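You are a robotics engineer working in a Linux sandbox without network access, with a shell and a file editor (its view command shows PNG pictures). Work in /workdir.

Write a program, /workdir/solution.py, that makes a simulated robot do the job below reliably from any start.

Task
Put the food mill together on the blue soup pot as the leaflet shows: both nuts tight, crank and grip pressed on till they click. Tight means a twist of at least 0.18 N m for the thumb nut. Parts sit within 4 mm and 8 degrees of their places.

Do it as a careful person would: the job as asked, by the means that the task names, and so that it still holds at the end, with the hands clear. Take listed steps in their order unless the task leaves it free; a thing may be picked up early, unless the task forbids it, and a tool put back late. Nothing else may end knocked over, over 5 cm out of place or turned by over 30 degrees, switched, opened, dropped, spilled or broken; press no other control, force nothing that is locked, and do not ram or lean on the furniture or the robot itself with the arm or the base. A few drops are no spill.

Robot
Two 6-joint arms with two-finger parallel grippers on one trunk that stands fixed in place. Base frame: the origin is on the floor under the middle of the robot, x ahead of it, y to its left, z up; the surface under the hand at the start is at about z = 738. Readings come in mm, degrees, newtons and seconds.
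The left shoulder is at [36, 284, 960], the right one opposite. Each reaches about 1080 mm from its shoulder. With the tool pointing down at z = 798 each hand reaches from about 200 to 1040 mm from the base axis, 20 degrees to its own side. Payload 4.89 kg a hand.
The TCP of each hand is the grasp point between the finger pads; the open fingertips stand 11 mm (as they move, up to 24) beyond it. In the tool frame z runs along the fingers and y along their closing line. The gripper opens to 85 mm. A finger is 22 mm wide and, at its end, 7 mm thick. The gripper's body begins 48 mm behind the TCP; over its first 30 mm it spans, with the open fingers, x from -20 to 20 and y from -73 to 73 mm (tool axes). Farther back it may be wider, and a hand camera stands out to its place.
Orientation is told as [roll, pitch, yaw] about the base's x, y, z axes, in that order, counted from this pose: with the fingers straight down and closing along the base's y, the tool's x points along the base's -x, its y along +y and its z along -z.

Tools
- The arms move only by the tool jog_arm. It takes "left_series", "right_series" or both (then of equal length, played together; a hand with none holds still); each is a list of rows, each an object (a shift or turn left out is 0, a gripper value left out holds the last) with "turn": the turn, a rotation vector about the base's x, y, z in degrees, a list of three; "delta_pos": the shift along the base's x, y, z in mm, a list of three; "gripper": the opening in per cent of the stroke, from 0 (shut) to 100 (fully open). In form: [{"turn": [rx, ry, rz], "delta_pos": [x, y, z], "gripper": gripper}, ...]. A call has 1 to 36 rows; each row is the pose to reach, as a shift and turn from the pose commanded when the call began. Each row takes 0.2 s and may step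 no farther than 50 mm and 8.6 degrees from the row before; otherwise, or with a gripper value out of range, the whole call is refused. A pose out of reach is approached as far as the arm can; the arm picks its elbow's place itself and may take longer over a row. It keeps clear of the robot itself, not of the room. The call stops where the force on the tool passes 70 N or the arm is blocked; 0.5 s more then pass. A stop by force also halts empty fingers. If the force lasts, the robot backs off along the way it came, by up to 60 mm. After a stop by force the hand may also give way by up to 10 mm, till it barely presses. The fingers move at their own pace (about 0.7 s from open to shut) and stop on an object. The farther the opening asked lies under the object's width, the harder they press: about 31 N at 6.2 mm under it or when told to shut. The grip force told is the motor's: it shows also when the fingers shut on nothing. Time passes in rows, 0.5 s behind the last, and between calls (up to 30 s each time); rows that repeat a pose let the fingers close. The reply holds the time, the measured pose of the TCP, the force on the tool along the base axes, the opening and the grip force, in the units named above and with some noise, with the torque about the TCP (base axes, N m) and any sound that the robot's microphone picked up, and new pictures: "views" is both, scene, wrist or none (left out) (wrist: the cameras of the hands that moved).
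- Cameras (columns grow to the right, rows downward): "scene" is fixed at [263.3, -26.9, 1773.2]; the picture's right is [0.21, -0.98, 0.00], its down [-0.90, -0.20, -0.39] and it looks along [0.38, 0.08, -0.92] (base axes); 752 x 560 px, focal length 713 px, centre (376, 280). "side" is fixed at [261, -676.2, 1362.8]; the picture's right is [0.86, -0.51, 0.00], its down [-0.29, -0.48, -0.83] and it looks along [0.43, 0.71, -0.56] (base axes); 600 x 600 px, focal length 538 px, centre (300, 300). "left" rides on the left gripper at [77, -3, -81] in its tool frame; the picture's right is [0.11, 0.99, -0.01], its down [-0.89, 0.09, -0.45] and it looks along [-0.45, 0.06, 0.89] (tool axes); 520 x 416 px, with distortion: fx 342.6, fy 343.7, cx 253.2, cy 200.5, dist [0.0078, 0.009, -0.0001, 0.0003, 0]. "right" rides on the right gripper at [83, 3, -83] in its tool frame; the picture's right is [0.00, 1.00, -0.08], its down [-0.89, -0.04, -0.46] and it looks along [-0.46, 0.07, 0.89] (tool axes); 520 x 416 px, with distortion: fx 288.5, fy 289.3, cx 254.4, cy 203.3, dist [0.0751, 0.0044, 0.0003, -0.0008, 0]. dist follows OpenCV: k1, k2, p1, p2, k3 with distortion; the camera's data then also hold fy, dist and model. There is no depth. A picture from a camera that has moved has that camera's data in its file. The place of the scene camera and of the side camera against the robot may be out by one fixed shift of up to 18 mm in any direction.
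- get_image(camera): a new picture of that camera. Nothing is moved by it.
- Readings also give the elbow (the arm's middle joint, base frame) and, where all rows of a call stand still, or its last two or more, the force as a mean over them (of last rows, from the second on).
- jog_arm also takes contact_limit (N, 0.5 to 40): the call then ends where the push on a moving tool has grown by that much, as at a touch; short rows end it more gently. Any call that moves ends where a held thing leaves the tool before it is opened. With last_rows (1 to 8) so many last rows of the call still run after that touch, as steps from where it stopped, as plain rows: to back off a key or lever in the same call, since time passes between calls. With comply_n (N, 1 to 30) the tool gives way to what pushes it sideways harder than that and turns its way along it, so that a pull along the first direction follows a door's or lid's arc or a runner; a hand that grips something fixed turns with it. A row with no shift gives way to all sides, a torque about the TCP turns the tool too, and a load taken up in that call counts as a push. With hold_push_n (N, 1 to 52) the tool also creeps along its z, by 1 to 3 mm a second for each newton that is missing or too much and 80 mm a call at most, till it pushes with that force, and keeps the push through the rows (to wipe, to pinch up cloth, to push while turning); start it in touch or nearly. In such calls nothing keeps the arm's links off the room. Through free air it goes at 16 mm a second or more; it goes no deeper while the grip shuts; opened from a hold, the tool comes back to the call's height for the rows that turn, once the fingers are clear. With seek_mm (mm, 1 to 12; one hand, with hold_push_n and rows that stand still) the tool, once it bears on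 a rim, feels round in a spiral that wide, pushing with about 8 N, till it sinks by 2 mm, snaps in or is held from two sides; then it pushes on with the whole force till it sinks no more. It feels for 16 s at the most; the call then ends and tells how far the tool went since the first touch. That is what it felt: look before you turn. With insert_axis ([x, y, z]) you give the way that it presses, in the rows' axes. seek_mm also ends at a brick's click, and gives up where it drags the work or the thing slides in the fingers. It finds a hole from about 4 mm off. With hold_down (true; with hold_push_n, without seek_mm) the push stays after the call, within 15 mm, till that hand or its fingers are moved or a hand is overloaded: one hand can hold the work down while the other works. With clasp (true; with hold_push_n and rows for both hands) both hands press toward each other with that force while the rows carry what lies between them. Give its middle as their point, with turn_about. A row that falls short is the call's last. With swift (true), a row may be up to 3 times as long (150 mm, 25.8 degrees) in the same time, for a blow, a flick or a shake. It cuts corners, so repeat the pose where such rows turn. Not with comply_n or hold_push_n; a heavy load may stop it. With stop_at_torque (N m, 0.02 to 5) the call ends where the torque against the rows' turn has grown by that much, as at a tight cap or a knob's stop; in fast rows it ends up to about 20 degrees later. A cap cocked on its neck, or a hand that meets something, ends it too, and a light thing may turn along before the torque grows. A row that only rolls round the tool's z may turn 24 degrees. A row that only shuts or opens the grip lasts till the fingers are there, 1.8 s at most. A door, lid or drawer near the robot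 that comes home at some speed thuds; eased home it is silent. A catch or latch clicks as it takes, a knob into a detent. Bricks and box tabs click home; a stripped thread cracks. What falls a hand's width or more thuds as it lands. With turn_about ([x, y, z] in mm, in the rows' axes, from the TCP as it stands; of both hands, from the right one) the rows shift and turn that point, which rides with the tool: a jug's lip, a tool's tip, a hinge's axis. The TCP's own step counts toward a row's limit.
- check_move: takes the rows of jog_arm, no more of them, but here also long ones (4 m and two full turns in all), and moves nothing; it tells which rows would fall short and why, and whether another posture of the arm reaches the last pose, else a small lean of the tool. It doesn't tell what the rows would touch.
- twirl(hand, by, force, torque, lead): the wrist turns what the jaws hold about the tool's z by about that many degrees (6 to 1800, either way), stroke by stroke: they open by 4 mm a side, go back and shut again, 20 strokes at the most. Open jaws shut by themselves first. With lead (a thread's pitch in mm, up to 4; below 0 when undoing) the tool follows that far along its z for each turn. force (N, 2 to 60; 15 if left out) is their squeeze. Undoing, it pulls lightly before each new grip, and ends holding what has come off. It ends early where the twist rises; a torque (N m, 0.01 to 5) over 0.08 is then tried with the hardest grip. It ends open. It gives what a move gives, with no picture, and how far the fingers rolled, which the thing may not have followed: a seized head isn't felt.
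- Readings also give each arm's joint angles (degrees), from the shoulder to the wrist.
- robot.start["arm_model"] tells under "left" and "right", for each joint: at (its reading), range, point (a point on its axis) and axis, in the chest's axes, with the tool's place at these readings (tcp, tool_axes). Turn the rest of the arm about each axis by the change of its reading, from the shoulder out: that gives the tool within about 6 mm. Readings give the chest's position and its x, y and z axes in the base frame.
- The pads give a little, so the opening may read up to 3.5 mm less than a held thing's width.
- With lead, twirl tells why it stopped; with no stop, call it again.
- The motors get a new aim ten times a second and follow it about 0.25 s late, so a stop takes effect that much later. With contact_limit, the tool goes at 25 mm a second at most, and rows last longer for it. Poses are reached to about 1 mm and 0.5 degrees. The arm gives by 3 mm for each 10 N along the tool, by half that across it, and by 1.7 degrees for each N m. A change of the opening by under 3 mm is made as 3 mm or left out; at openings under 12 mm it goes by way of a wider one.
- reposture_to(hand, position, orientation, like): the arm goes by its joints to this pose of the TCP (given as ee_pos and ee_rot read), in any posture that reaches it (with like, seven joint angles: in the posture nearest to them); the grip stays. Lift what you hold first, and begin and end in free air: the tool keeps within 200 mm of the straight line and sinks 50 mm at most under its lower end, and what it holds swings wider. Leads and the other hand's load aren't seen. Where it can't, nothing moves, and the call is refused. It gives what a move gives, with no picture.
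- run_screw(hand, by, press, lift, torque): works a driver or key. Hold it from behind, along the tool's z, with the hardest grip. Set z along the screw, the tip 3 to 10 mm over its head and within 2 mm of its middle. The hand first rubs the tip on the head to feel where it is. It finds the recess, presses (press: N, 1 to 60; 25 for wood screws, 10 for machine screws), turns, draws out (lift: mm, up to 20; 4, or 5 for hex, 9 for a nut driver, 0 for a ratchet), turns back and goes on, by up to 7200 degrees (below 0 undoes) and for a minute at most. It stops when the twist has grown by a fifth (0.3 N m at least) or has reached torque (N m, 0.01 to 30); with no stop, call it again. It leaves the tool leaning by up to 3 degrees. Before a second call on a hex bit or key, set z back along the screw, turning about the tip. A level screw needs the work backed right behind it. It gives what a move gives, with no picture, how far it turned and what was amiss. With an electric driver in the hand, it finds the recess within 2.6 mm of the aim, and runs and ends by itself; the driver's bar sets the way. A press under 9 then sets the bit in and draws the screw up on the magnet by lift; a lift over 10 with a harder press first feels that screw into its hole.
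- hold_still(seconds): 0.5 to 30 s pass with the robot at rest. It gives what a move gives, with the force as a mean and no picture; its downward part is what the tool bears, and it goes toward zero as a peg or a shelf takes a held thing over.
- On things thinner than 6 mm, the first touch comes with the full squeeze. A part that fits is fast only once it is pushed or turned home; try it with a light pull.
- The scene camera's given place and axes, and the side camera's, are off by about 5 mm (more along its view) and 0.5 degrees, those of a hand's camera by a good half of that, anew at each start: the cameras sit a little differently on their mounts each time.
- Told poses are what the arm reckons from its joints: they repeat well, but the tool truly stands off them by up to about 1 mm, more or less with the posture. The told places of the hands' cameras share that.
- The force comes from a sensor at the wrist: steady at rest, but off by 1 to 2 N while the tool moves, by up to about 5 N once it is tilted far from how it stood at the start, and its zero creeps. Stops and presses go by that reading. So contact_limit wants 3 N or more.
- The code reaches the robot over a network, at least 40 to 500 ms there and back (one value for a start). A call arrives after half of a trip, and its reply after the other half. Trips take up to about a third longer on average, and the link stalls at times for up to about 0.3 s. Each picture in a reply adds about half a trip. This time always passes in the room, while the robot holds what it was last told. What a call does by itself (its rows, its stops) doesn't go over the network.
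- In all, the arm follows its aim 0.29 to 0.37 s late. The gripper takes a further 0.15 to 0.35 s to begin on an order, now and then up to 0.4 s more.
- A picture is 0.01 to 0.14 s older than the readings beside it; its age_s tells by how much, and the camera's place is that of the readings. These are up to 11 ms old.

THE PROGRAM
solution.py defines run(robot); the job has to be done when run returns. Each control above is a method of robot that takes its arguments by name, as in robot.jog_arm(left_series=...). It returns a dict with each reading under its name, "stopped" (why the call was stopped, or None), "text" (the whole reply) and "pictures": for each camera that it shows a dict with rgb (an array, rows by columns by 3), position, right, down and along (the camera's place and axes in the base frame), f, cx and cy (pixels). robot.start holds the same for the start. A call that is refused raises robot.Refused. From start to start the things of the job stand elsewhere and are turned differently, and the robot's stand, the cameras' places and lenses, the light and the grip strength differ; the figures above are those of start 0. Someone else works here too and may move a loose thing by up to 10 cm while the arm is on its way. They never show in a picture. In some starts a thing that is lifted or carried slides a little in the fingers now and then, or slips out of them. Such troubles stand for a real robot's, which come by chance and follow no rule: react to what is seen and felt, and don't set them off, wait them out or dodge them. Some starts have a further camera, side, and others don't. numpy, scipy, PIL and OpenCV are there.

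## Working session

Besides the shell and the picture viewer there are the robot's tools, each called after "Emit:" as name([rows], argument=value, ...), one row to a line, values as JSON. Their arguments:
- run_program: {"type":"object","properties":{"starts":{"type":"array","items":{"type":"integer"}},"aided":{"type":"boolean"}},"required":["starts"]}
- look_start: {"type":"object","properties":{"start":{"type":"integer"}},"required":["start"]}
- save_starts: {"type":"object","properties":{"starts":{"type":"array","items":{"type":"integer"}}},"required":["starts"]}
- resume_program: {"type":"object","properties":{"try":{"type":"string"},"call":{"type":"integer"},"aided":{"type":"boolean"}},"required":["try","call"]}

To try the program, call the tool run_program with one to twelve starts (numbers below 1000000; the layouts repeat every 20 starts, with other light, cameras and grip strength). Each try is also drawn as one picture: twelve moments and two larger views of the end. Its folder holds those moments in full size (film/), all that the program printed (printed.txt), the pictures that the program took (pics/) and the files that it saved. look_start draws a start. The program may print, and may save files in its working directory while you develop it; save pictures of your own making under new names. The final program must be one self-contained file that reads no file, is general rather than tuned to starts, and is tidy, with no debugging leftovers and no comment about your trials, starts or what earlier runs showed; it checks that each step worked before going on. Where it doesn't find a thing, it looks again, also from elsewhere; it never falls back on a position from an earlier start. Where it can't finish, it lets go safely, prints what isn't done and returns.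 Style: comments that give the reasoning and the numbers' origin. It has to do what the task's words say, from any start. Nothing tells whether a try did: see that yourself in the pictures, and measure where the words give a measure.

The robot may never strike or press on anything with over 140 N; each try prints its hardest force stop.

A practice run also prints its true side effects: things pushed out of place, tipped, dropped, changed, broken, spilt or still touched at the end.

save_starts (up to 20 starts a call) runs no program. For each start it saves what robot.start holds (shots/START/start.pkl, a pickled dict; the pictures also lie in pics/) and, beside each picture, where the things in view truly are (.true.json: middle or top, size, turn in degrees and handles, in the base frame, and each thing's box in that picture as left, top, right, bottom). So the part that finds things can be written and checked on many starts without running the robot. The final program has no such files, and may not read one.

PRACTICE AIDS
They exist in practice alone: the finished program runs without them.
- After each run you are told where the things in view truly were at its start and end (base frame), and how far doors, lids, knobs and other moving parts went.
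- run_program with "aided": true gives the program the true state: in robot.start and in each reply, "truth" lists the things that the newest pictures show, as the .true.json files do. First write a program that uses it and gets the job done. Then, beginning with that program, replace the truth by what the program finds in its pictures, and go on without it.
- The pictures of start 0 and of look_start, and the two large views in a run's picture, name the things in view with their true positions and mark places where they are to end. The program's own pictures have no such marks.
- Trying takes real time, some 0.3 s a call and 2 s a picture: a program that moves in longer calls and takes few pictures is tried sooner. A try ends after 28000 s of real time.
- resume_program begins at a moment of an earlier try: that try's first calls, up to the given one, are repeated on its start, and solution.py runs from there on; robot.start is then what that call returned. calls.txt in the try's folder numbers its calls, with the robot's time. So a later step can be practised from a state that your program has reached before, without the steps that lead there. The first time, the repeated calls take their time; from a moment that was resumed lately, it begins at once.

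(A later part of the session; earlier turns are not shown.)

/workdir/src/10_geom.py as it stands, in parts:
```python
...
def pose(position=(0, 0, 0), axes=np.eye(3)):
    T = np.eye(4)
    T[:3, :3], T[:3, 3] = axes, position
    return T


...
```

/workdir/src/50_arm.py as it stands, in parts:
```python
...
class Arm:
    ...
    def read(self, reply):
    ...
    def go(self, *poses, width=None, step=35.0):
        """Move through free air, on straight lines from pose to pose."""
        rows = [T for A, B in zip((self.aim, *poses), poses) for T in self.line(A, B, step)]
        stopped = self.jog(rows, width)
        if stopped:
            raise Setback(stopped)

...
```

```bash
cd /workdir && ls -la . src dev runs && cat src/10_geom.py src/20_shapes.py
```

```text
.:
total 72
drwxr-xr-x  8 agent agent  4096 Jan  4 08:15 .
drwxr-xr-x 22 root  root   4096 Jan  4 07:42 ..
drwxr-xr-x  2 agent agent  4096 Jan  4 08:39 dev
-rw-r--r--  1 agent agent  1067 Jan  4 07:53 mont.py
drwxr-xr-x  2 agent agent  4096 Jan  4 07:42 pics
drwxr-xr-x 11 agent agent  4096 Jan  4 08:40 runs
drwxr-xr-x 42 agent agent  4096 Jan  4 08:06 shots
-rw-r--r--  1 agent agent 25241 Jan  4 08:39 solution.py
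drwxr-xr-x  2 agent agent  4096 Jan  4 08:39 src
drwxr-xr-x  3 agent agent  4096 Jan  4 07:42 start0
-rw-r--r--  1 agent agent   950 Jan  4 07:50 tr.py

dev:
total 36
drwxr-xr-x 2 agent agent 4096 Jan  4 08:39 .
drwxr-xr-x 8 agent agent 4096 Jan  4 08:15 ..
-rw-r--r-- 1 agent agent 3025 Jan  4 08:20 arm0.py
-rw-r--r-- 1 agent agent 1852 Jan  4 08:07 base0.py
-rw-r--r-- 1 agent agent 2544 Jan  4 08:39 collect.py
-rw-r--r-- 1 agent agent 3896 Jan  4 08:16 fitshape0.py
-rw-r--r-- 1 agent agent 4628 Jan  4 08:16 mesh0.py
-rw-r--r-- 1 agent agent 2845 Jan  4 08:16 shapes0.py

runs:
total 44
drwxr-xr-x 11 agent agent 4096 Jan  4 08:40 .
drwxr-xr-x  8 agent agent 4096 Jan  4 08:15 ..
drwxr-xr-x  4 agent agent 4096 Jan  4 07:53 002_start0
drwxr-xr-x  4 agent agent 4096 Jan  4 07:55 003_start0
drwxr-xr-x  4 agent agent 4096 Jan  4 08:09 005_start4
drwxr-xr-x  4 agent agent 4096 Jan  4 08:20 006_start4
drwxr-xr-x  4 agent agent 4096 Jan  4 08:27 007_start4
drwxr-xr-x  4 agent agent 4096 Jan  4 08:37 008_start4
drwxr-xr-x  4 agent agent 4096 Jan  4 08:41 009_start0
drwxr-xr-x  4 agent agent 4096 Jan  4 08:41 009_start11
drwxr-xr-x  4 agent agent 4096 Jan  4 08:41 009_start8

src:
total 36
drwxr-xr-x 2 agent agent 4096 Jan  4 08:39 .
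drwxr-xr-x 8 agent agent 4096 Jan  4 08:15 ..
-rw-r--r-- 1 agent agent 1835 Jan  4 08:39 10_geom.py
-rw-r--r-- 1 agent agent 6899 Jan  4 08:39 20_shapes.py
-rw-r--r-- 1 agent agent 6365 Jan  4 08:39 30_view.py
-rw-r--r-- 1 agent agent 7598 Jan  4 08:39 50_arm.py
import itertools
from functools import cached_property

import cv2
import numpy as np
from scipy.spatial.transform import Rotation

X, Y, Z = np.eye(3)


# --------------------------------------------------------------------------
# Poses are 4 x 4 matrices; lengths are in mm, angles in degrees.
# --------------------------------------------------------------------------

def rot(vector):
    return Rotation.from_rotvec(np.array(vector, float), degrees=True).as_matrix()


def rotvec(matrix):
    return Rotation.from_matrix(matrix).as_rotvec(degrees=True)


def pose(position=(0, 0, 0), axes=np.eye(3)):
    T = np.eye(4)
    T[:3, :3], T[:3, 3] = axes, position
    return T


def inv(T):
    return pose(-T[:3, :3].T @ T[:3, 3], T[:3, :3].T)


def apply(T, points):
    return np.asarray(points, float) @ T[:3, :3].T + T[:3, 3]


def shifted(T, by):
    return pose(by) @ T


def turned(T, vector, about):
    return pose(about - rot(vector) @ about, rot(vector)) @ T


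def norm(v):
    return np.linalg.norm(v, axis=-1)


def unit(v):
    return v / (norm(v)[..., None] + 1e-12)


def wrap(angle, period=360):
    return (angle + period / 2) % period - period / 2


def bearing(v):
    return np.degrees(np.arctan2(v[1], v[0]))


def angle_between(a, b):
    return np.degrees(np.arctan2(norm(np.cross(a, b)), a @ b))


def swing(a, b):
    """The shortest turn that takes the direction a to b."""
    return unit(np.cross(a, b)) * angle_between(a, b)


def upright(position, yaw=0.0):
    return pose(position, rot(Z * yaw))


def between(A, B, share):
    turn = rotvec(B[:3, :3] @ A[:3, :3].T)
    return pose(A[:3, 3] + share * (B[:3, 3] - A[:3, 3]), rot(share * turn) @ A[:3, :3])


def gap(A, B):
    """Distance and angle between two poses."""
    return norm(B[:3, 3] - A[:3, 3]), norm(rotvec(B[:3, :3] @ A[:3, :3].T))


# --------------------------------------------------------------------------
# Shapes. A solid is a stack of closed rings of points. The sizes were
# measured in close pictures and hold for a kit whose bar is 212 mm long; the
# kit at hand is larger or smaller by one common factor, read off the pot.
# Each part's frame has its origin on the mill's axis, in the part's foot.
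# --------------------------------------------------------------------------

def lathe(profile, x=0.0, sides=32):
    a = np.arange(sides) * 2 * np.pi / sides
    return np.array([np.c_[x + r * np.cos(a), r * np.sin(a), np.full(sides, z)]
                     for r, z in profile])


def peg(radius, low, high, chamfer, x=0.0):
    return lathe([(radius, low), (radius, high - chamfer), (radius - chamfer, high), (0, high)],
                 x, sides=20)


def capped(rings):
    first, last = (np.broadcast_to(r.mean(0), r.shape) for r in (rings[0], rings[-1]))
    return np.array([first, *rings, last])


def block(x0, x1, y0, y1, z0, z1):
    return capped([np.array([(x0, y0, z), (x1, y0, z), (x1, y1, z), (x0, y1, z)], float)
                   for z in (z0, z1)])


def pair(solid):
    return [solid, solid * [-1, -1, 1]]


def pot_handle():
    half = [(76, -23)] + [(90 + 12 * np.sin(a), -11 - 12 * np.cos(a))
                          for a in np.linspace(0, np.pi / 2, 5)]
    path = np.array([(x, y, 56.6) for x, y in half] + [(x, -y, 56.6) for x, y in half[::-1]])
    across = unit(np.cross(Z, np.gradient(path, axis=0)))
    a = np.arange(16)[:, None] * np.pi / 8
    return path[:, None] + 3.4 * (across[:, None] * np.cos(a) + Z * np.sin(a))


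def paddle_blade():
    section = np.array([(12, 0, 0), (12, 0, 0.04), (44.6, 0, 0.04), (44.6, 0, 0)])
    return capped([section @ rot(Z * 140 * k).T + Z * 19 * k for k in np.linspace(0, 1, 21)])


class Mesh:
    """Quadrilateral faces, and marks every few mm along all their edges."""

    def __init__(self, *solids):
        points, faces, edges = [], [], []
        for rings in solids:
            n, m = rings.shape[:2]
            v = np.arange(n * m).reshape(n, m) + sum(map(len, points))
            f = np.arange((n - 1) * m).reshape(n - 1, m) + sum(map(len, faces))
            w = np.roll(v, -1, 1)
            points.append(rings.reshape(-1, 3))
            faces.append(np.stack([v[:-1], w[:-1], w[1:], v[1:]], -1).reshape(-1, 4))
            edges.append(np.stack([v[1:-1], w[1:-1], f[:-1], f[1:]], -1).reshape(-1, 4))
            edges.append(np.stack([v[:-1], v[1:], f, np.roll(f, 1, 1)], -1).reshape(-1, 4))
        points, edges = np.concatenate(points), np.concatenate(edges)
        self.faces = quads = points[np.concatenate(faces)]
        spanned = np.cross(quads[:, 2] - quads[:, 0], quads[:, 3] - quads[:, 1])
        self.normals, self.areas, self.middles = unit(spanned), norm(spanned), quads.mean(1)
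        self.centre = (points.min(0) + points.max(0)) / 2
        self.radius = norm(points - self.centre).max()

        spans = points[edges[:, 1]] - points[edges[:, 0]]
        counts = np.where(norm(spans) > 0.05, np.ceil(norm(spans) / 3), 0).astype(int)
        which = np.repeat(np.arange(len(edges)), counts)
        shares = np.concatenate([(np.arange(c) + 0.5) / c for c in counts if c])
        self.marks = points[edges[which, 0]] + shares[:, None] * spans[which]
        self.tangents = unit(spans[which])
        self.lengths = norm(spans[which]) / counts[which]
        self.flanks = edges[which, 2:]
        self.sharp = self.normals[self.flanks].prod(1).sum(1) < np.cos(np.radians(28))
        self.cloud = self.marks[np.unique((self.marks / 3).round(), axis=0, return_index=True)[1]]

    def facing(self, eye):
        return ((eye - self.middles) * self.normals).sum(1) > 0

    def hides(self, eye, points):
        """Which points lie more than 1 mm behind a face, seen from the eye."""
        front = self.facing(eye)
        quads, normals = np.float32(self.faces[front] - eye), np.float32(self.normals[front])
        rays = np.float32(points - eye - unit(points - eye))
        hidden = rays @ normals.T < (quads.mean(1) * normals).sum(1)
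        for k in range(4):
            hidden &= rays @ np.cross(quads[:, k - 1], quads[:, k]).T <= 0
        return hidden.any(1)

    def outline(self, eye):
        """The marks that show as edges: silhouettes and sharp creases."""
        a, b = self.facing(eye)[self.flanks].T
        index = np.flatnonzero((a != b) | (a & self.sharp))
        return index[~self.hides(eye, self.marks[index])]

    def skin(self, eye, count=40):
        """Points spread evenly over what the eye sees of the surface."""
        shown = self.areas * np.maximum((unit(eye - self.middles) * self.normals).sum(1), 0)
        quads = self.faces[spread(shown, count)]
        s, t = (0.15 + 0.7 * (np.arange(count)[:, None] * k % 1) for k in (0.618, 0.414))
        points = ((1 - t) * ((1 - s) * quads[:, 0] + s * quads[:, 1])
                  + t * (s * quads[:, 2] + (1 - s) * quads[:, 3]))
        return points


def spread(weights, count):
    """Indices drawn at even steps through the weights."""
    total = np.cumsum(weights)
    return np.searchsorted(total, (np.arange(count) + 0.5) / count * total[-1])


STUD_X, CRANK_PIN_X = 92.0, 56.0

MESHES = {
    'pot': Mesh(lathe([(0, 0), (75.5, 0), (75.5, 75.6), (72.6, 75.6), (72.6, 3.9), (0, 3.9)],
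                      sides=72), *pair(pot_handle())),
    'hopper': Mesh(lathe([(40, 0), (52.4, 0), (52.4, 10), (68, 20), (70, 30), (81.6, 30.3),
                          (81.6, 32.6), (71.4, 32.6), (80.4, 60.2), (77.2, 60.2), (64.5, 21),
                          (49.2, 10.5), (49.2, 3), (40, 3), (40, 0)], sides=72),
                   *pair(block(80, 105, -13, 13, 56.4, 60.1)),
                   *pair(peg(2.9, 60.1, 78.2, 1, STUD_X)),
                   block(-10.8, 10.8, -143.8, -91.5, 44.6, 56),
                   block(-8.9, 8.9, -91.5, -77, 48.5, 52)),
    'disc': Mesh(lathe([(0, 0), (48, 0), (48, 3), (0, 3)], sides=60), peg(7, 3, 21, 1.5)),
    'paddle': Mesh(lathe([(0, 0), (13, 0), (13.2, 25.8), (0, 25.8)]), peg(5, 25.8, 86, 1.5),
                   *pair(paddle_blade())),
    'spring': Mesh(lathe([(6.8, 0), (8.8, 0), (8.8, 26), (6.8, 26), (6.8, 0)])),
    'bar': Mesh(block(-106, 106, -13, 13, 0, 10),
                *[lathe([(r + 0.5, 10), (r, 10), (r, 9.96)], x, sides=20)
                  for x, r in ((-STUD_X, 3.8), (0, 6), (STUD_X, 3.8))]),
    'nut': Mesh(lathe([(3.1, 0), (8, 0), (8, 4), (13.15, 4), (13.15, 15), (3.1, 15), (3.1, 0)])),
    'crank': Mesh(lathe([(0, 0), (12, 0), (12, 17), (10, 19), (0, 19)]),
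                  block(8, 65.9, -8, 8, 1.3, 7.7), peg(4, 7.7, 25, 1, CRANK_PIN_X)),
    'grip': Mesh(lathe([(4.4, 10), (4.4, 1.5), (5.5, 0), (11, 0), (11, 18.3), (13.9, 25),
                        (14, 33.5), (13.3, 35.3), (11.4, 37.1), (8.2, 38.9), (4, 40), (0, 40.2)])),
}
```

```bash
cd /workdir && cat src/30_view.py src/50_arm.py dev/collect.py
```

```text
# --------------------------------------------------------------------------
# Pictures
# --------------------------------------------------------------------------

BINS = 8  # edge directions told apart over a half turn


def ramp(value, zero, one):
    return np.clip((value - zero) / (one - zero), 0, 1)


class View:
    """A picture without distortion, with the camera's pose; `usable` is 0 on the fingers."""

    def __init__(self, rgb, usable, K, T, arm=None, tool=None):
        self.rgb, self.usable, self.K, self.T = rgb, usable, K, T
        self.arm, self.tool = arm, tool
        self.tints = {}

    @property
    def eye(self):
        return self.T[:3, 3]

    def project(self, points):
        q = (points - self.eye) @ (self.T[:3, :3] @ self.K.T)
        return q[..., :2] / np.maximum(q[..., 2:], 1)

    def on_level(self, pixels, z):
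        rays = np.insert(np.array(pixels, float), 2, 1, -1) @ (self.T[:3, :3] @ np.linalg.inv(self.K)).T
        return self.eye + rays * (z - self.eye[2]) / np.minimum(rays[..., 2:], -0.05)

    def cells(self, points):
        """Rows and columns of the points; those out of view land on the unusable border."""
        u = self.project(points) + 0.5
        height, width = self.usable.shape
        return (np.clip(u[..., 1], 0, height - 1).astype(int),
                np.clip(u[..., 0], 0, width - 1).astype(int))

    def sees(self, points):
        return self.usable[self.cells(points)] > 0

    def from_above(self, z, centre=None, half=330, pixel=1.0):
        """The same picture as if the camera had looked straight down on the level z."""
        centre = self.on_level(self.K[:2, 2], z) if centre is None else centre
        f, size = (self.eye[2] - z) / pixel, int(2 * half / pixel)
        T = pose(self.eye, np.c_[-Y, -X, -Z])
        offset = size / 2 - apply(inv(T), centre)[:2] / pixel
        K = np.array([[f, 0, offset[0]], [0, f, offset[1]], [0, 0, 1]])
        H = K @ T[:3, :3].T @ self.T[:3, :3] @ np.linalg.inv(self.K)
        smooth = cv2.GaussianBlur(self.rgb, (0, 0), 0.35 * self.K[0, 0] / f)
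        rgb = cv2.warpPerspective(smooth, H, (size, size))
        usable = cv2.warpPerspective(self.usable, H, (size, size), flags=cv2.INTER_NEAREST)
        usable = cv2.erode(usable, np.ones((3, 3)), borderValue=0)
        return View(rgb, usable, K, T, self.arm)

    @cached_property
    def slopes(self):
        """Colour gradients; the root evens out grain and contrast between light and shade."""
        image = cv2.GaussianBlur(np.sqrt(np.float32(self.rgb) + 4), (0, 0), 0.7)
        return cv2.Sobel(image, -1, 1, 0) / 8, cv2.Sobel(image, -1, 0, 1) / 8

    @cached_property
    def grain(self):
        """Most of a picture is plain, so its lower gradients are the camera's noise."""
        size = np.hypot(*(norm(s) for s in self.slopes))[self.usable > 0]
        return max(np.percentile(size, 40), 0.035) if size.size else 1.0

    @cached_property
    def edge_distance(self):
        """For each direction, the distance in pixels to the nearest edge that runs that way."""
        gx, gy = self.slopes
        found = cv2.Canny(*(np.int16(g * 100 / self.grain) for g in (gx, gy)), 180, 330, L2gradient=True)
        found = (found > 0) & (self.usable > 0)
        normal = np.arctan2(2 * (gx * gy).sum(2), (gx * gx - gy * gy).sum(2)) / (2 * np.pi) * BINS
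        maps = np.array([cv2.distanceTransform(np.uint8(~(found & (abs(wrap(normal - k, BINS)) < 1.1))),
                                               cv2.DIST_L2, 3) for k in range(BINS)])
        return np.minimum(maps, 50).astype(np.float16)

    def tint(self, colour):
        """How well each pixel fits the colour, 0 to 1, against the worktop's grey."""
        if colour not in self.tints:
            r, g, b = np.log((cv2.blur(np.float32(self.rgb), (3, 3)) + 4) / self.arm.white).transpose(2, 0, 1)
            grey = ramp(r - b, 0.5, 0.25)
            if colour == 'grey':
                fit = grey
            elif colour == 'black':
                fit = ramp(r - b, 0.45, 0.25) * ramp(g, -0.3, -0.6)
            elif colour == 'speckled':
                busy = cv2.blur(np.hypot(*(norm(s) for s in self.slopes)), (5, 5))
                fit = ramp(r - b, 0.65, 0.35) * ramp(busy / self.grain, 2, 4)
            elif colour == 'red':
                fit = ramp(r - g, 0.5, 0.75)
            elif colour == 'brass':
                fit = ramp(g - b, 0.25, 0.6) * ramp(r - g, 0.8, 0.6)
            else:
                fit = 1 - grey
            self.tints[colour] = np.float32(fit)
        return self.tints[colour]

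    def across(self, points, tangents):
        """Where model edges fall in the picture, and their normals there."""
        u = self.project(points)
        return u, unit(self.project(points + 0.1 * tangents) - u) @ [[0, 1], [-1, 0]]

    def directions(self, points, tangents):
        normals = self.across(points, tangents)[1]
        return np.round(np.arctan2(normals[..., 1], normals[..., 0]) / np.pi * BINS).astype(int) % BINS

    def match(self, points, tangents, reach):
        """Look up to `reach` pixels to each side of the model edges for a picture edge.

        Gives the pixels that each edge moves per mm of its point, the way to the
        edge found, and a weight that is 0 where there is none.
        """
        u, n = self.across(points, tangents)
        gains = np.stack([((self.project(points + 0.01 * a) - u) * n).sum(1) / 0.01 for a in (X, Y, Z)], 1)
        steps = np.arange(-reach - 0.5, reach + 0.6, 0.5)
        probes = np.float32(u[:, None] + steps[:, None] * n[:, None])
        gx, gy = (cv2.remap(s, probes, None, cv2.INTER_CUBIC) for s in self.slopes)
        nx, ny = n[:, None, :1], n[:, None, 1:]
        size, askew = norm(gx * nx + gy * ny), norm(gx * ny - gy * nx)[:, 1:-1]
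        before, here, after = size[:, :-2], size[:, 1:-1], size[:, 2:]
        peak = (here >= before) & (here > after) & (here > 2.2 * self.grain) & (askew < 0.6 * here)
        merit = peak * np.sqrt(here) * np.exp(-1.5 * (steps[1:-1] / reach) ** 2)
        best = np.arange(len(u)), merit.argmax(1)
        summit = 0.25 * (before - after) / np.minimum(before - 2 * here + after, -1e-6)
        weights = peak[best] * np.minimum(here[best] / (8 * self.grain), 1)
        return gains, peak[best] * (steps[1:-1][best[1]] + summit[best]), weights


# --------------------------------------------------------------------------
# Arms
# --------------------------------------------------------------------------

DOWN = np.diag([-1.0, 1.0, -1.0])  # the tool's axes at roll = pitch = yaw = 0
STROKE = 85.0
# From the robot's arm model: TCP to wrist, wrist to the forearm's end along and across
# the arm's plane. Upper arm and forearm make 817; 808 keeps the elbow bent by 17 degrees.
HAND_LENGTH, WRIST_ALONG, WRIST_ACROSS, STRETCH = 242.0, 100.0, 134.0, 808.0
ROLL_LIMIT = 168.0  # the last joint ends at 175


class Setback(Exception):
    """A step went wrong in a way that a fresh look may mend."""


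def fingertip(width):
    """How far the tips stand beyond the TCP: they swing on 57 mm links, from 10 to 24 mm."""
    return np.sqrt(57 ** 2 - (width / 2 - 5) ** 2) - 33.2


def hand_boxes(width):
    """The hand as boxes (low corner, high corner) in the tool frame, fingers first."""
    inner, tip = width / 2, fingertip(width)
    finger = np.array([[(-11, inner, tip - 10), (11, inner + 9, tip)],
                       [(-11, inner, tip - 38), (11, inner + 15, tip - 10)],
                       [(-19, inner, -60), (19, inner + 34, tip - 38)]])
    mirrored = np.sort(finger * [1, -1, 1], axis=1)
    rest = [[(-20, -73, -100), (20, 73, -48)], [(-40, -40, -190), (40, 40, -70)],
            [(40, -25, -125), (105, 25, -68)]]  # knuckles, body, camera
    return np.concatenate([finger, mirrored, rest])


def corners(boxes):
    return np.stack([boxes[:, pick, [0, 1, 2]] for pick in itertools.product((0, 1), repeat=3)], 1)


class Arm:
    def __init__(self, robot, side):
        self.robot, self.side = robot, side
        self.sign = 1 if side == 'left' else -1
        self.base = np.add(robot.start['chest position'], robot.start['arm_model'][side]['point'][0])
        self.heard = []
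        self.read(robot.start)
        self.aim = self.T
        picture = robot.start['pictures'][side]
        self.mount = inv(self.T) @ self.told_camera(picture)
        self.mount_error = np.eye(4)  # in the camera's own frame; found on the pot
        self.white = np.full(3, 150.0)

    def read(self, reply):
        def value(name):
            return np.array(reply[f'{self.side}_{name}'], float)
        axes = Rotation.from_euler('xyz', value('ee_rot'), degrees=True).as_matrix() @ DOWN
        self.T = pose(value('ee_pos'), axes)
        self.force, self.torque, self.width = value('ft_force'), value('torque'), float(value('width'))
        if reply.get('heard'):
            self.heard.append(str(reply['heard']))
        return reply['stopped']

    # ---- camera

    @staticmethod
    def told_camera(picture):
        axes = np.c_[picture['right'], picture['down'], picture['along']]
        return pose(picture['position'], Rotation.from_matrix(axes).as_matrix())

    def look(self):
        return self.view_of(self.robot.get_image(camera=self.side)['pictures'][self.side])

    def view_of(self, picture):
        K = np.array([[picture['f'], 0, picture['cx']],
                      [0, picture.get('fy', picture['f']), picture['cy']], [0, 0, 1]])
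        lens = np.array(picture.get('dist', np.zeros(5)), float)
        rgb = cv2.undistort(np.ascontiguousarray(picture['rgb']), K, lens)
        usable = np.uint8(cv2.undistort(np.full(rgb.shape[:2], 255, np.uint8), K, lens) == 255)
        view = View(rgb, usable, K, self.told_camera(picture) @ self.mount_error, self, self.T)
        for box in apply(self.T, corners(hand_boxes(self.width)[:7])):
            cv2.fillConvexPoly(usable, cv2.convexHull(np.int32(view.project(box).round())), 0)
        view.usable = cv2.erode(usable, np.ones((5, 5)), borderValue=0)
        return view

    def viewpoint(self, target, distance, yaw, pitch, roll=0.0):
        """The tool pose that has the target in the middle of the picture."""
        axes = rot(Z * yaw) @ rot(X * roll) @ rot(Y * pitch) @ DOWN
        return pose(target - axes @ apply(self.mount, Z * distance), axes)

    # ---- kinematics

    def posture(self, T):
        """For a tool pose: shoulder-to-wrist distance, last joint's angle, the wrist's three joints."""
        wrist = T[:3, 3] - HAND_LENGTH * T[:3, 2]
        out = wrist - self.base
        aside = np.degrees(np.arcsin(min(WRIST_ACROSS / norm(out[:2]), 1)))
        across = rot(Z * (bearing(out) + self.sign * aside)) @ Y
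        along = unit(np.cross(T[:3, 2], across))
        middle = wrist - WRIST_ALONG * along
        end = middle + self.sign * WRIST_ACROSS * across
        roll = np.degrees(np.arctan2(-along @ T[:3, 1], -along @ T[:3, 0]))
        return norm(end - self.base), roll, np.array([wrist, middle, end])

    def reaches(self, T):
        stretch, roll, _ = self.posture(T)
        return 260 < stretch <= STRETCH and abs(roll) <= ROLL_LIMIT

    def drawn_in(self, T):
        """The pose, brought level toward the shoulder as far as the reach demands."""
        for _ in range(4):
            stretch, _, joints = self.posture(T)
            T = shifted(T, unit((self.base - joints[2]) * [1, 1, 0]) * max(stretch - STRETCH - 3, 0))
        return T

    def line(self, A, B, step=35.0):
        """Rows from A to B that turn the wrist the way round that its last joint allows."""
        def split(T):
            lean = swing(-Z, T[:3, 2])
            _, roll, joints = self.posture(T)
            near = bearing(joints[2] - self.base) + roll
            return np.r_[T[:3, 3], lean, near + wrap(bearing(rot(-lean) @ -T[:3, 0]) - near)]
        a, b = split(A), split(B)
        d = b - a
        count = max(1, int(np.ceil(max(norm(d[:3]) / step, (norm(d[3:6]) + abs(d[6])) / 7.5))))
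        return [self.drawn_in(pose(q[:3], rot(q[3:6]) @ rot(Z * q[6]) @ DOWN))
                for q in np.linspace(a, b, count + 1)[1:]]

    # ---- motion

    def jog(self, poses, width=None, loaded=False, **options):
        """Run through the poses; gives the reason for a stop, or None.

        Rows count from the commanded pose, which is not told, so it is kept in `aim`.
        """
        for first in range(0, len(poses), 36):
            batch = poses[first:first + 36]
            rows = [{'delta_pos': (T[:3, 3] - self.aim[:3, 3]).tolist(),
                     'turn': rotvec(T[:3, :3] @ self.aim[:3, :3].T).tolist()} for T in batch]
            if width is not None:
                rows[0]['gripper'] = float(np.clip(100 * width / STROKE, 0, 100))
            stopped = self.read(self.robot.jog_arm(**{f'{self.side}_series': rows}, **options))
            distance, angle = gap(batch[-1], self.T)
            if stopped or 'hold_push_n' in options or (not loaded and (distance > 3 or angle > 2)):
                self.aim = self.T
            else:
                self.aim = between(batch[-1], self.T, 0 if loaded else 0.3)
            if stopped:
                return stopped
        return None

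    def go(self, *poses, width=None, step=35.0):
        """Move through free air, on straight lines from pose to pose."""
        rows = [T for A, B in zip((self.aim, *poses), poses) for T in self.line(A, B, step)]
        stopped = self.jog(rows, width)
        if stopped:
            raise Setback(stopped)

    def feel(self, T, limit=4.0, step=3.0):
        """Move slowly toward the pose; tells whether something was touched on the way."""
        return bool(self.jog(self.line(self.aim, T, step), contact_limit=limit))

    def fingers(self, width):
        self.jog([self.aim] * 2, width, loaded=True)

    def rest(self, seconds=0.5):
        self.read(self.robot.hold_still(seconds=seconds))

import pickle
def run(robot):
    arms=[Arm(robot,'left'),Arm(robot,'right')]
    truth=robot.start['truth']; log=[]
    def shot(A,tag):
        o=robot.get_image(camera=A.side); p=o['pictures'][A.side]
        log.append(dict(tag=tag,side=A.side,pic=p,tool=A.T,width=A.width,truth=o['truth']))
    def park(A): A.go(shifted(A.aim,Z*max(0,1000-A.aim[2,3])),pose([400,320*A.sign,1070],DOWN))
    for A in arms: park(A)
    t=[t for t in truth if 'pot' in t['name']][0]; pot=np.array(t['centre']); z=t['foot_top_z'][0]
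    allT=list(truth)
    for A in arms:
        for dx,dy,roll in ((-190,280,14),(30,270,14),(30,90,0),(-190,90,0)):
            axes=rot(X*roll*A.sign)@rot(Y*12)@DOWN
            eye=np.array([(pot[0]+700)/2+dx,dy*A.sign,z+340])
            A.go(pose(eye-axes@A.mount[:3,3],axes)); shot(A,'survey')
        top=np.r_[pot[:2],z+70]; head=bearing(top-A.base)
        for d,yaw,pitch,roll in ((230,0,20,0),(330,0,-25,0),(230,-85,0,20),(230,-85,-15,-10),(210,0,-10,0),(230,85,-15,10),(230,85,10,-20)):
            T=A.viewpoint(top,d,head+yaw,pitch,roll)
            A.go(T); shot(A,'calib')
            st,ro,_=A.posture(A.T)
        for t in log: 
            for u in t['truth']:
                if not any(u['name']==v['name'] and norm(np.subtract(u['centre'],v['centre']))<3 for v in allT): allT.append(u)
        for t in allT:
            k=t['name'].split()[-1]; c=np.array(t['centre'])
            if k in('board','leaflet','pot') or c[1]*A.sign<0: continue
            d=125+MESHES[k].radius*.95; head=bearing(c-A.base)
            for yaw,pitch in ((-25,12),(55,-10)):
                T=A.viewpoint(c,d,head+yaw*A.sign,pitch,12*A.sign if yaw<0 else 0)
                if A.posture(T)[2][:,1].max()>pot[1]+480: continue
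                up=lambda T: shifted(T,Z*max(0,z+130-T[2,3]))
                try: A.go(up(A.aim),up(T),T)
                except Setback as e: print(k,e)
                shot(A,k)
        park(A)
    A=arms[1]; A.go(pose([720,-100,950],DOWN)); rng=np.random.default_rng(0); E={}
    for i in range(4):
        for name,d in (('none',None),('diag',[4,4,4]),('big',[8,8,8])):
            T=pose([720,-100,950]+rng.uniform(-40,40,3),DOWN)
            A.jog(A.line(A.aim,T) if d is None else A.line(A.aim,shifted(T,d))+[T],loaded=True)
            E.setdefault(name,[]).append(A.T[:3,3]-T[:3,3])
    print({k:(np.mean(v,0).round(2).tolist(),np.std(v,0).round(2).tolist()) for k,v in E.items()})
    pickle.dump(dict(log=log,truth=allT,start={k:v for k,v in robot.start.items()}),open('log.pkl','wb'))
```

```bash
cd /workdir && cat mont.py tr.py && ls runs/009_start8/pics | head -100 | grep png | tr '\n' ' ' && python3 mont.py $(ls runs/009_start8/pics/*.png | grep -v 000_ | head -20) -c 5 -s 0.7
```

```text
import sys,glob
from PIL import Image, ImageDraw
def mont(files,out,cols=3,rot=True,scale=1.0,crop=None):
    ims=[Image.open(f).convert('RGB') for f in files]
    if crop: ims=[i.crop(crop) for i in ims]
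    if rot: ims=[i.rotate(180) if ('left' in f or 'right' in f) else i for i,f in zip(ims,files)]
    ims=[i.resize((int(i.width*scale),int(i.height*scale)),Image.BICUBIC) for i in ims]
    w=max(i.width for i in ims);h=max(i.height for i in ims)
    W=Image.new('RGB',(w*cols,h*((len(ims)+cols-1)//cols)))
    for k,(i,f) in enumerate(zip(ims,files)):
        ImageDraw.Draw(i).text((3,3),f.split('/')[-1][:-4],fill=(255,255,0))
        W.paste(i,((k%cols)*w,(k//cols)*h))
    W.save(out)
if __name__=='__main__':
    import argparse
    a=argparse.ArgumentParser();a.add_argument('f',nargs='+');a.add_argument('-o',default='/tmp/m.png');a.add_argument('-c',type=int,default=3);a.add_argument('-s',type=float,default=1);a.add_argument('-n',action='store_true');a.add_argument('--crop',type=int,nargs=4)
    a=a.parse_args();mont(a.f,a.o,a.c,not a.n,a.s,a.crop)
import json,glob,sys
def truth(s):
    T=[]
    for f in glob.glob(f'shots/{s}/pics/*.true.json'):
        for t in json.load(open(f))['things']:
            if not any(u['name']==t['name'] and u['centre']==t['centre'] for u in T): T.append(t)
    return T
if __name__=='__main__':
    names=['blue soup pot','mill hopper','sieve disc','mill paddle','mill spring','bridge bar','thumb nut','mill crank','red crank grip','beech board','cherry board','food mill leaflet']
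    allT={s:truth(s) for s in range(20)}
    print(set(t['name'] for T in allT.values() for t in T))
    for n in names:
        print(n)
        for s in range(20):
            for t in allT[s]:
                if t['name']==n: print(' ',s,*[int(x) for x in t['centre']],'|',*[int(x) for x in t['size']],'| yaw',int(t['yaw']),'tilt',t['tilt'],*[int(x) for x in t['foot_top_z']],{k:v for k,v in t.items() if k not in('name','centre','size','yaw','tilt','foot_top_z','box')} or '')
000_left.png 000_right.png 000_scene.png 000_side.png 005_left.png 007_left.png 009_left.png 012_left.png 014_left.png 016_left.png 019_left.png 021_left.png 024_left.png 026_left.png 029_left.png 031_left.png 034_left.png 036_left.png 039_left.png 041_left.png 044_left.png 048_right.png 050_right.png 052_right.png 055_right.png 057_right.png 059_right.png 062_right.png 064_right.png 067_right.png 069_right.png 072_right.png 074_right.png 077_right.png 079_right.png 082_right.png 084_right.png 087_right.png 089_right.png 092_right.png 094_right.png 097_right.png 099_right.png 102_right.png 
```

View /tmp/m.png

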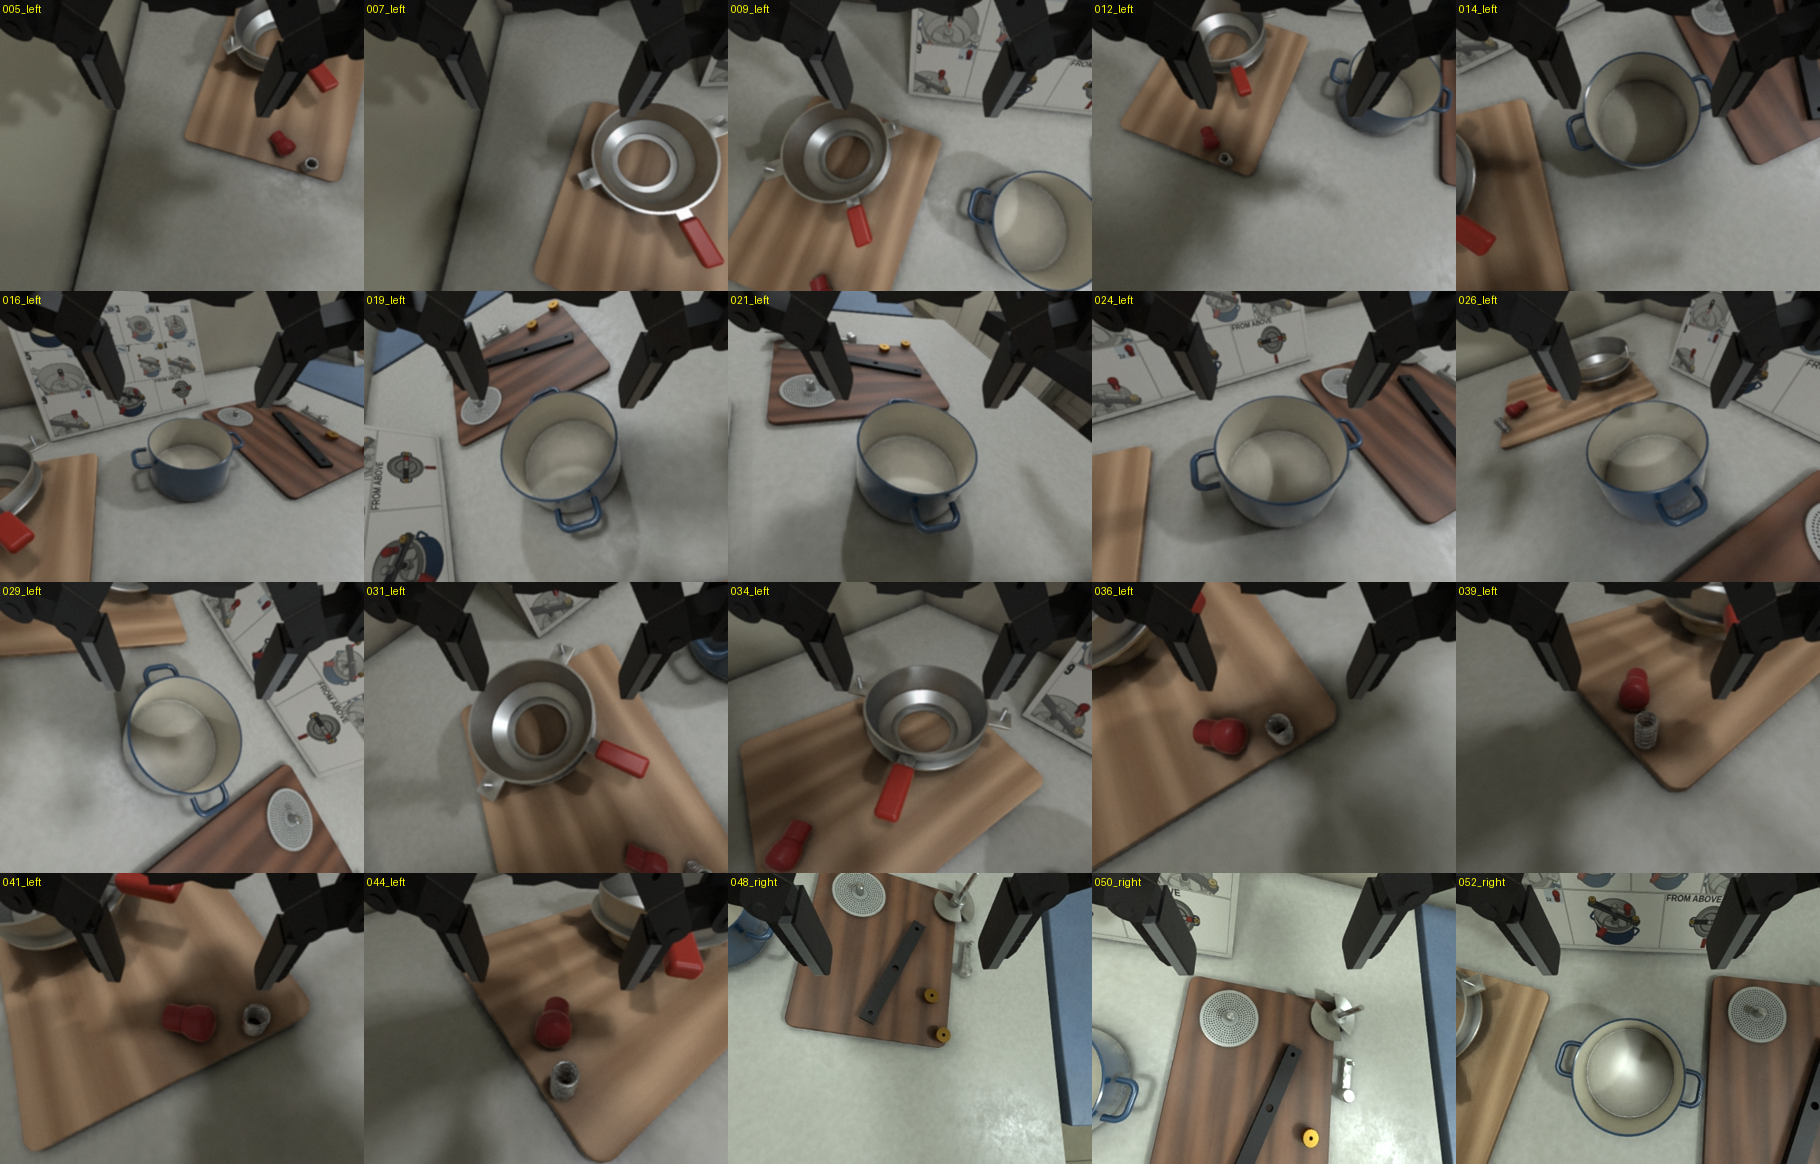

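View /workdir/start0/pics/000_scene.png

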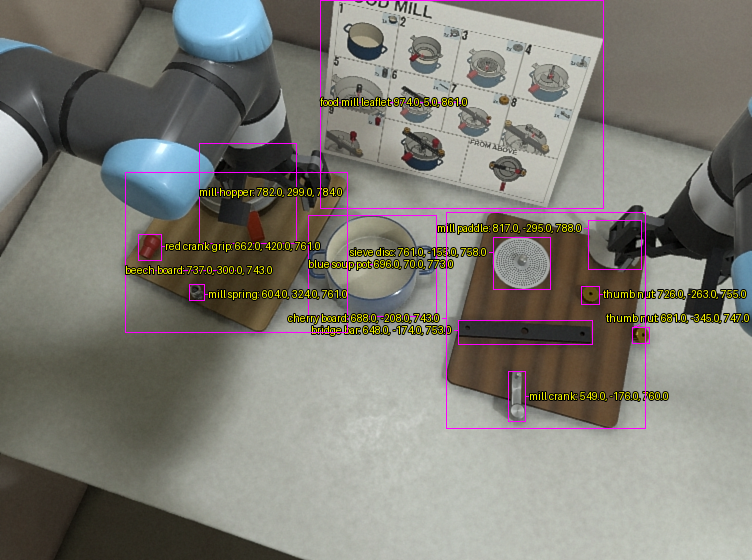

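```bash
cd /workdir && python3 - <<'E'
s=open('dev/collect.py').read()
s=s.replace("((-190,280,14),(30,270,14),(30,90,0),(-190,90,0))","((490,280,14),(700,270,14),(700,90,0),(490,90,0))").replace("(pot[0]+700)/2+dx","dx")
a=s.index("    A=arms[1]; A.go(pose([720"); b=s.index("    pickle.dump")
s=s[:a]+s[b:]
open('dev/collect.py','w').write(s)
E
cat src/10_geom.py src/20_shapes.py src/30_view.py src/50_arm.py dev/collect.py > solution.py; df -h /workdir | tail -1; du -sh runs/009_start0
```

```text
/dev/vda        252G  1.9G   80G   3% /
45M	runs/009_start0
```

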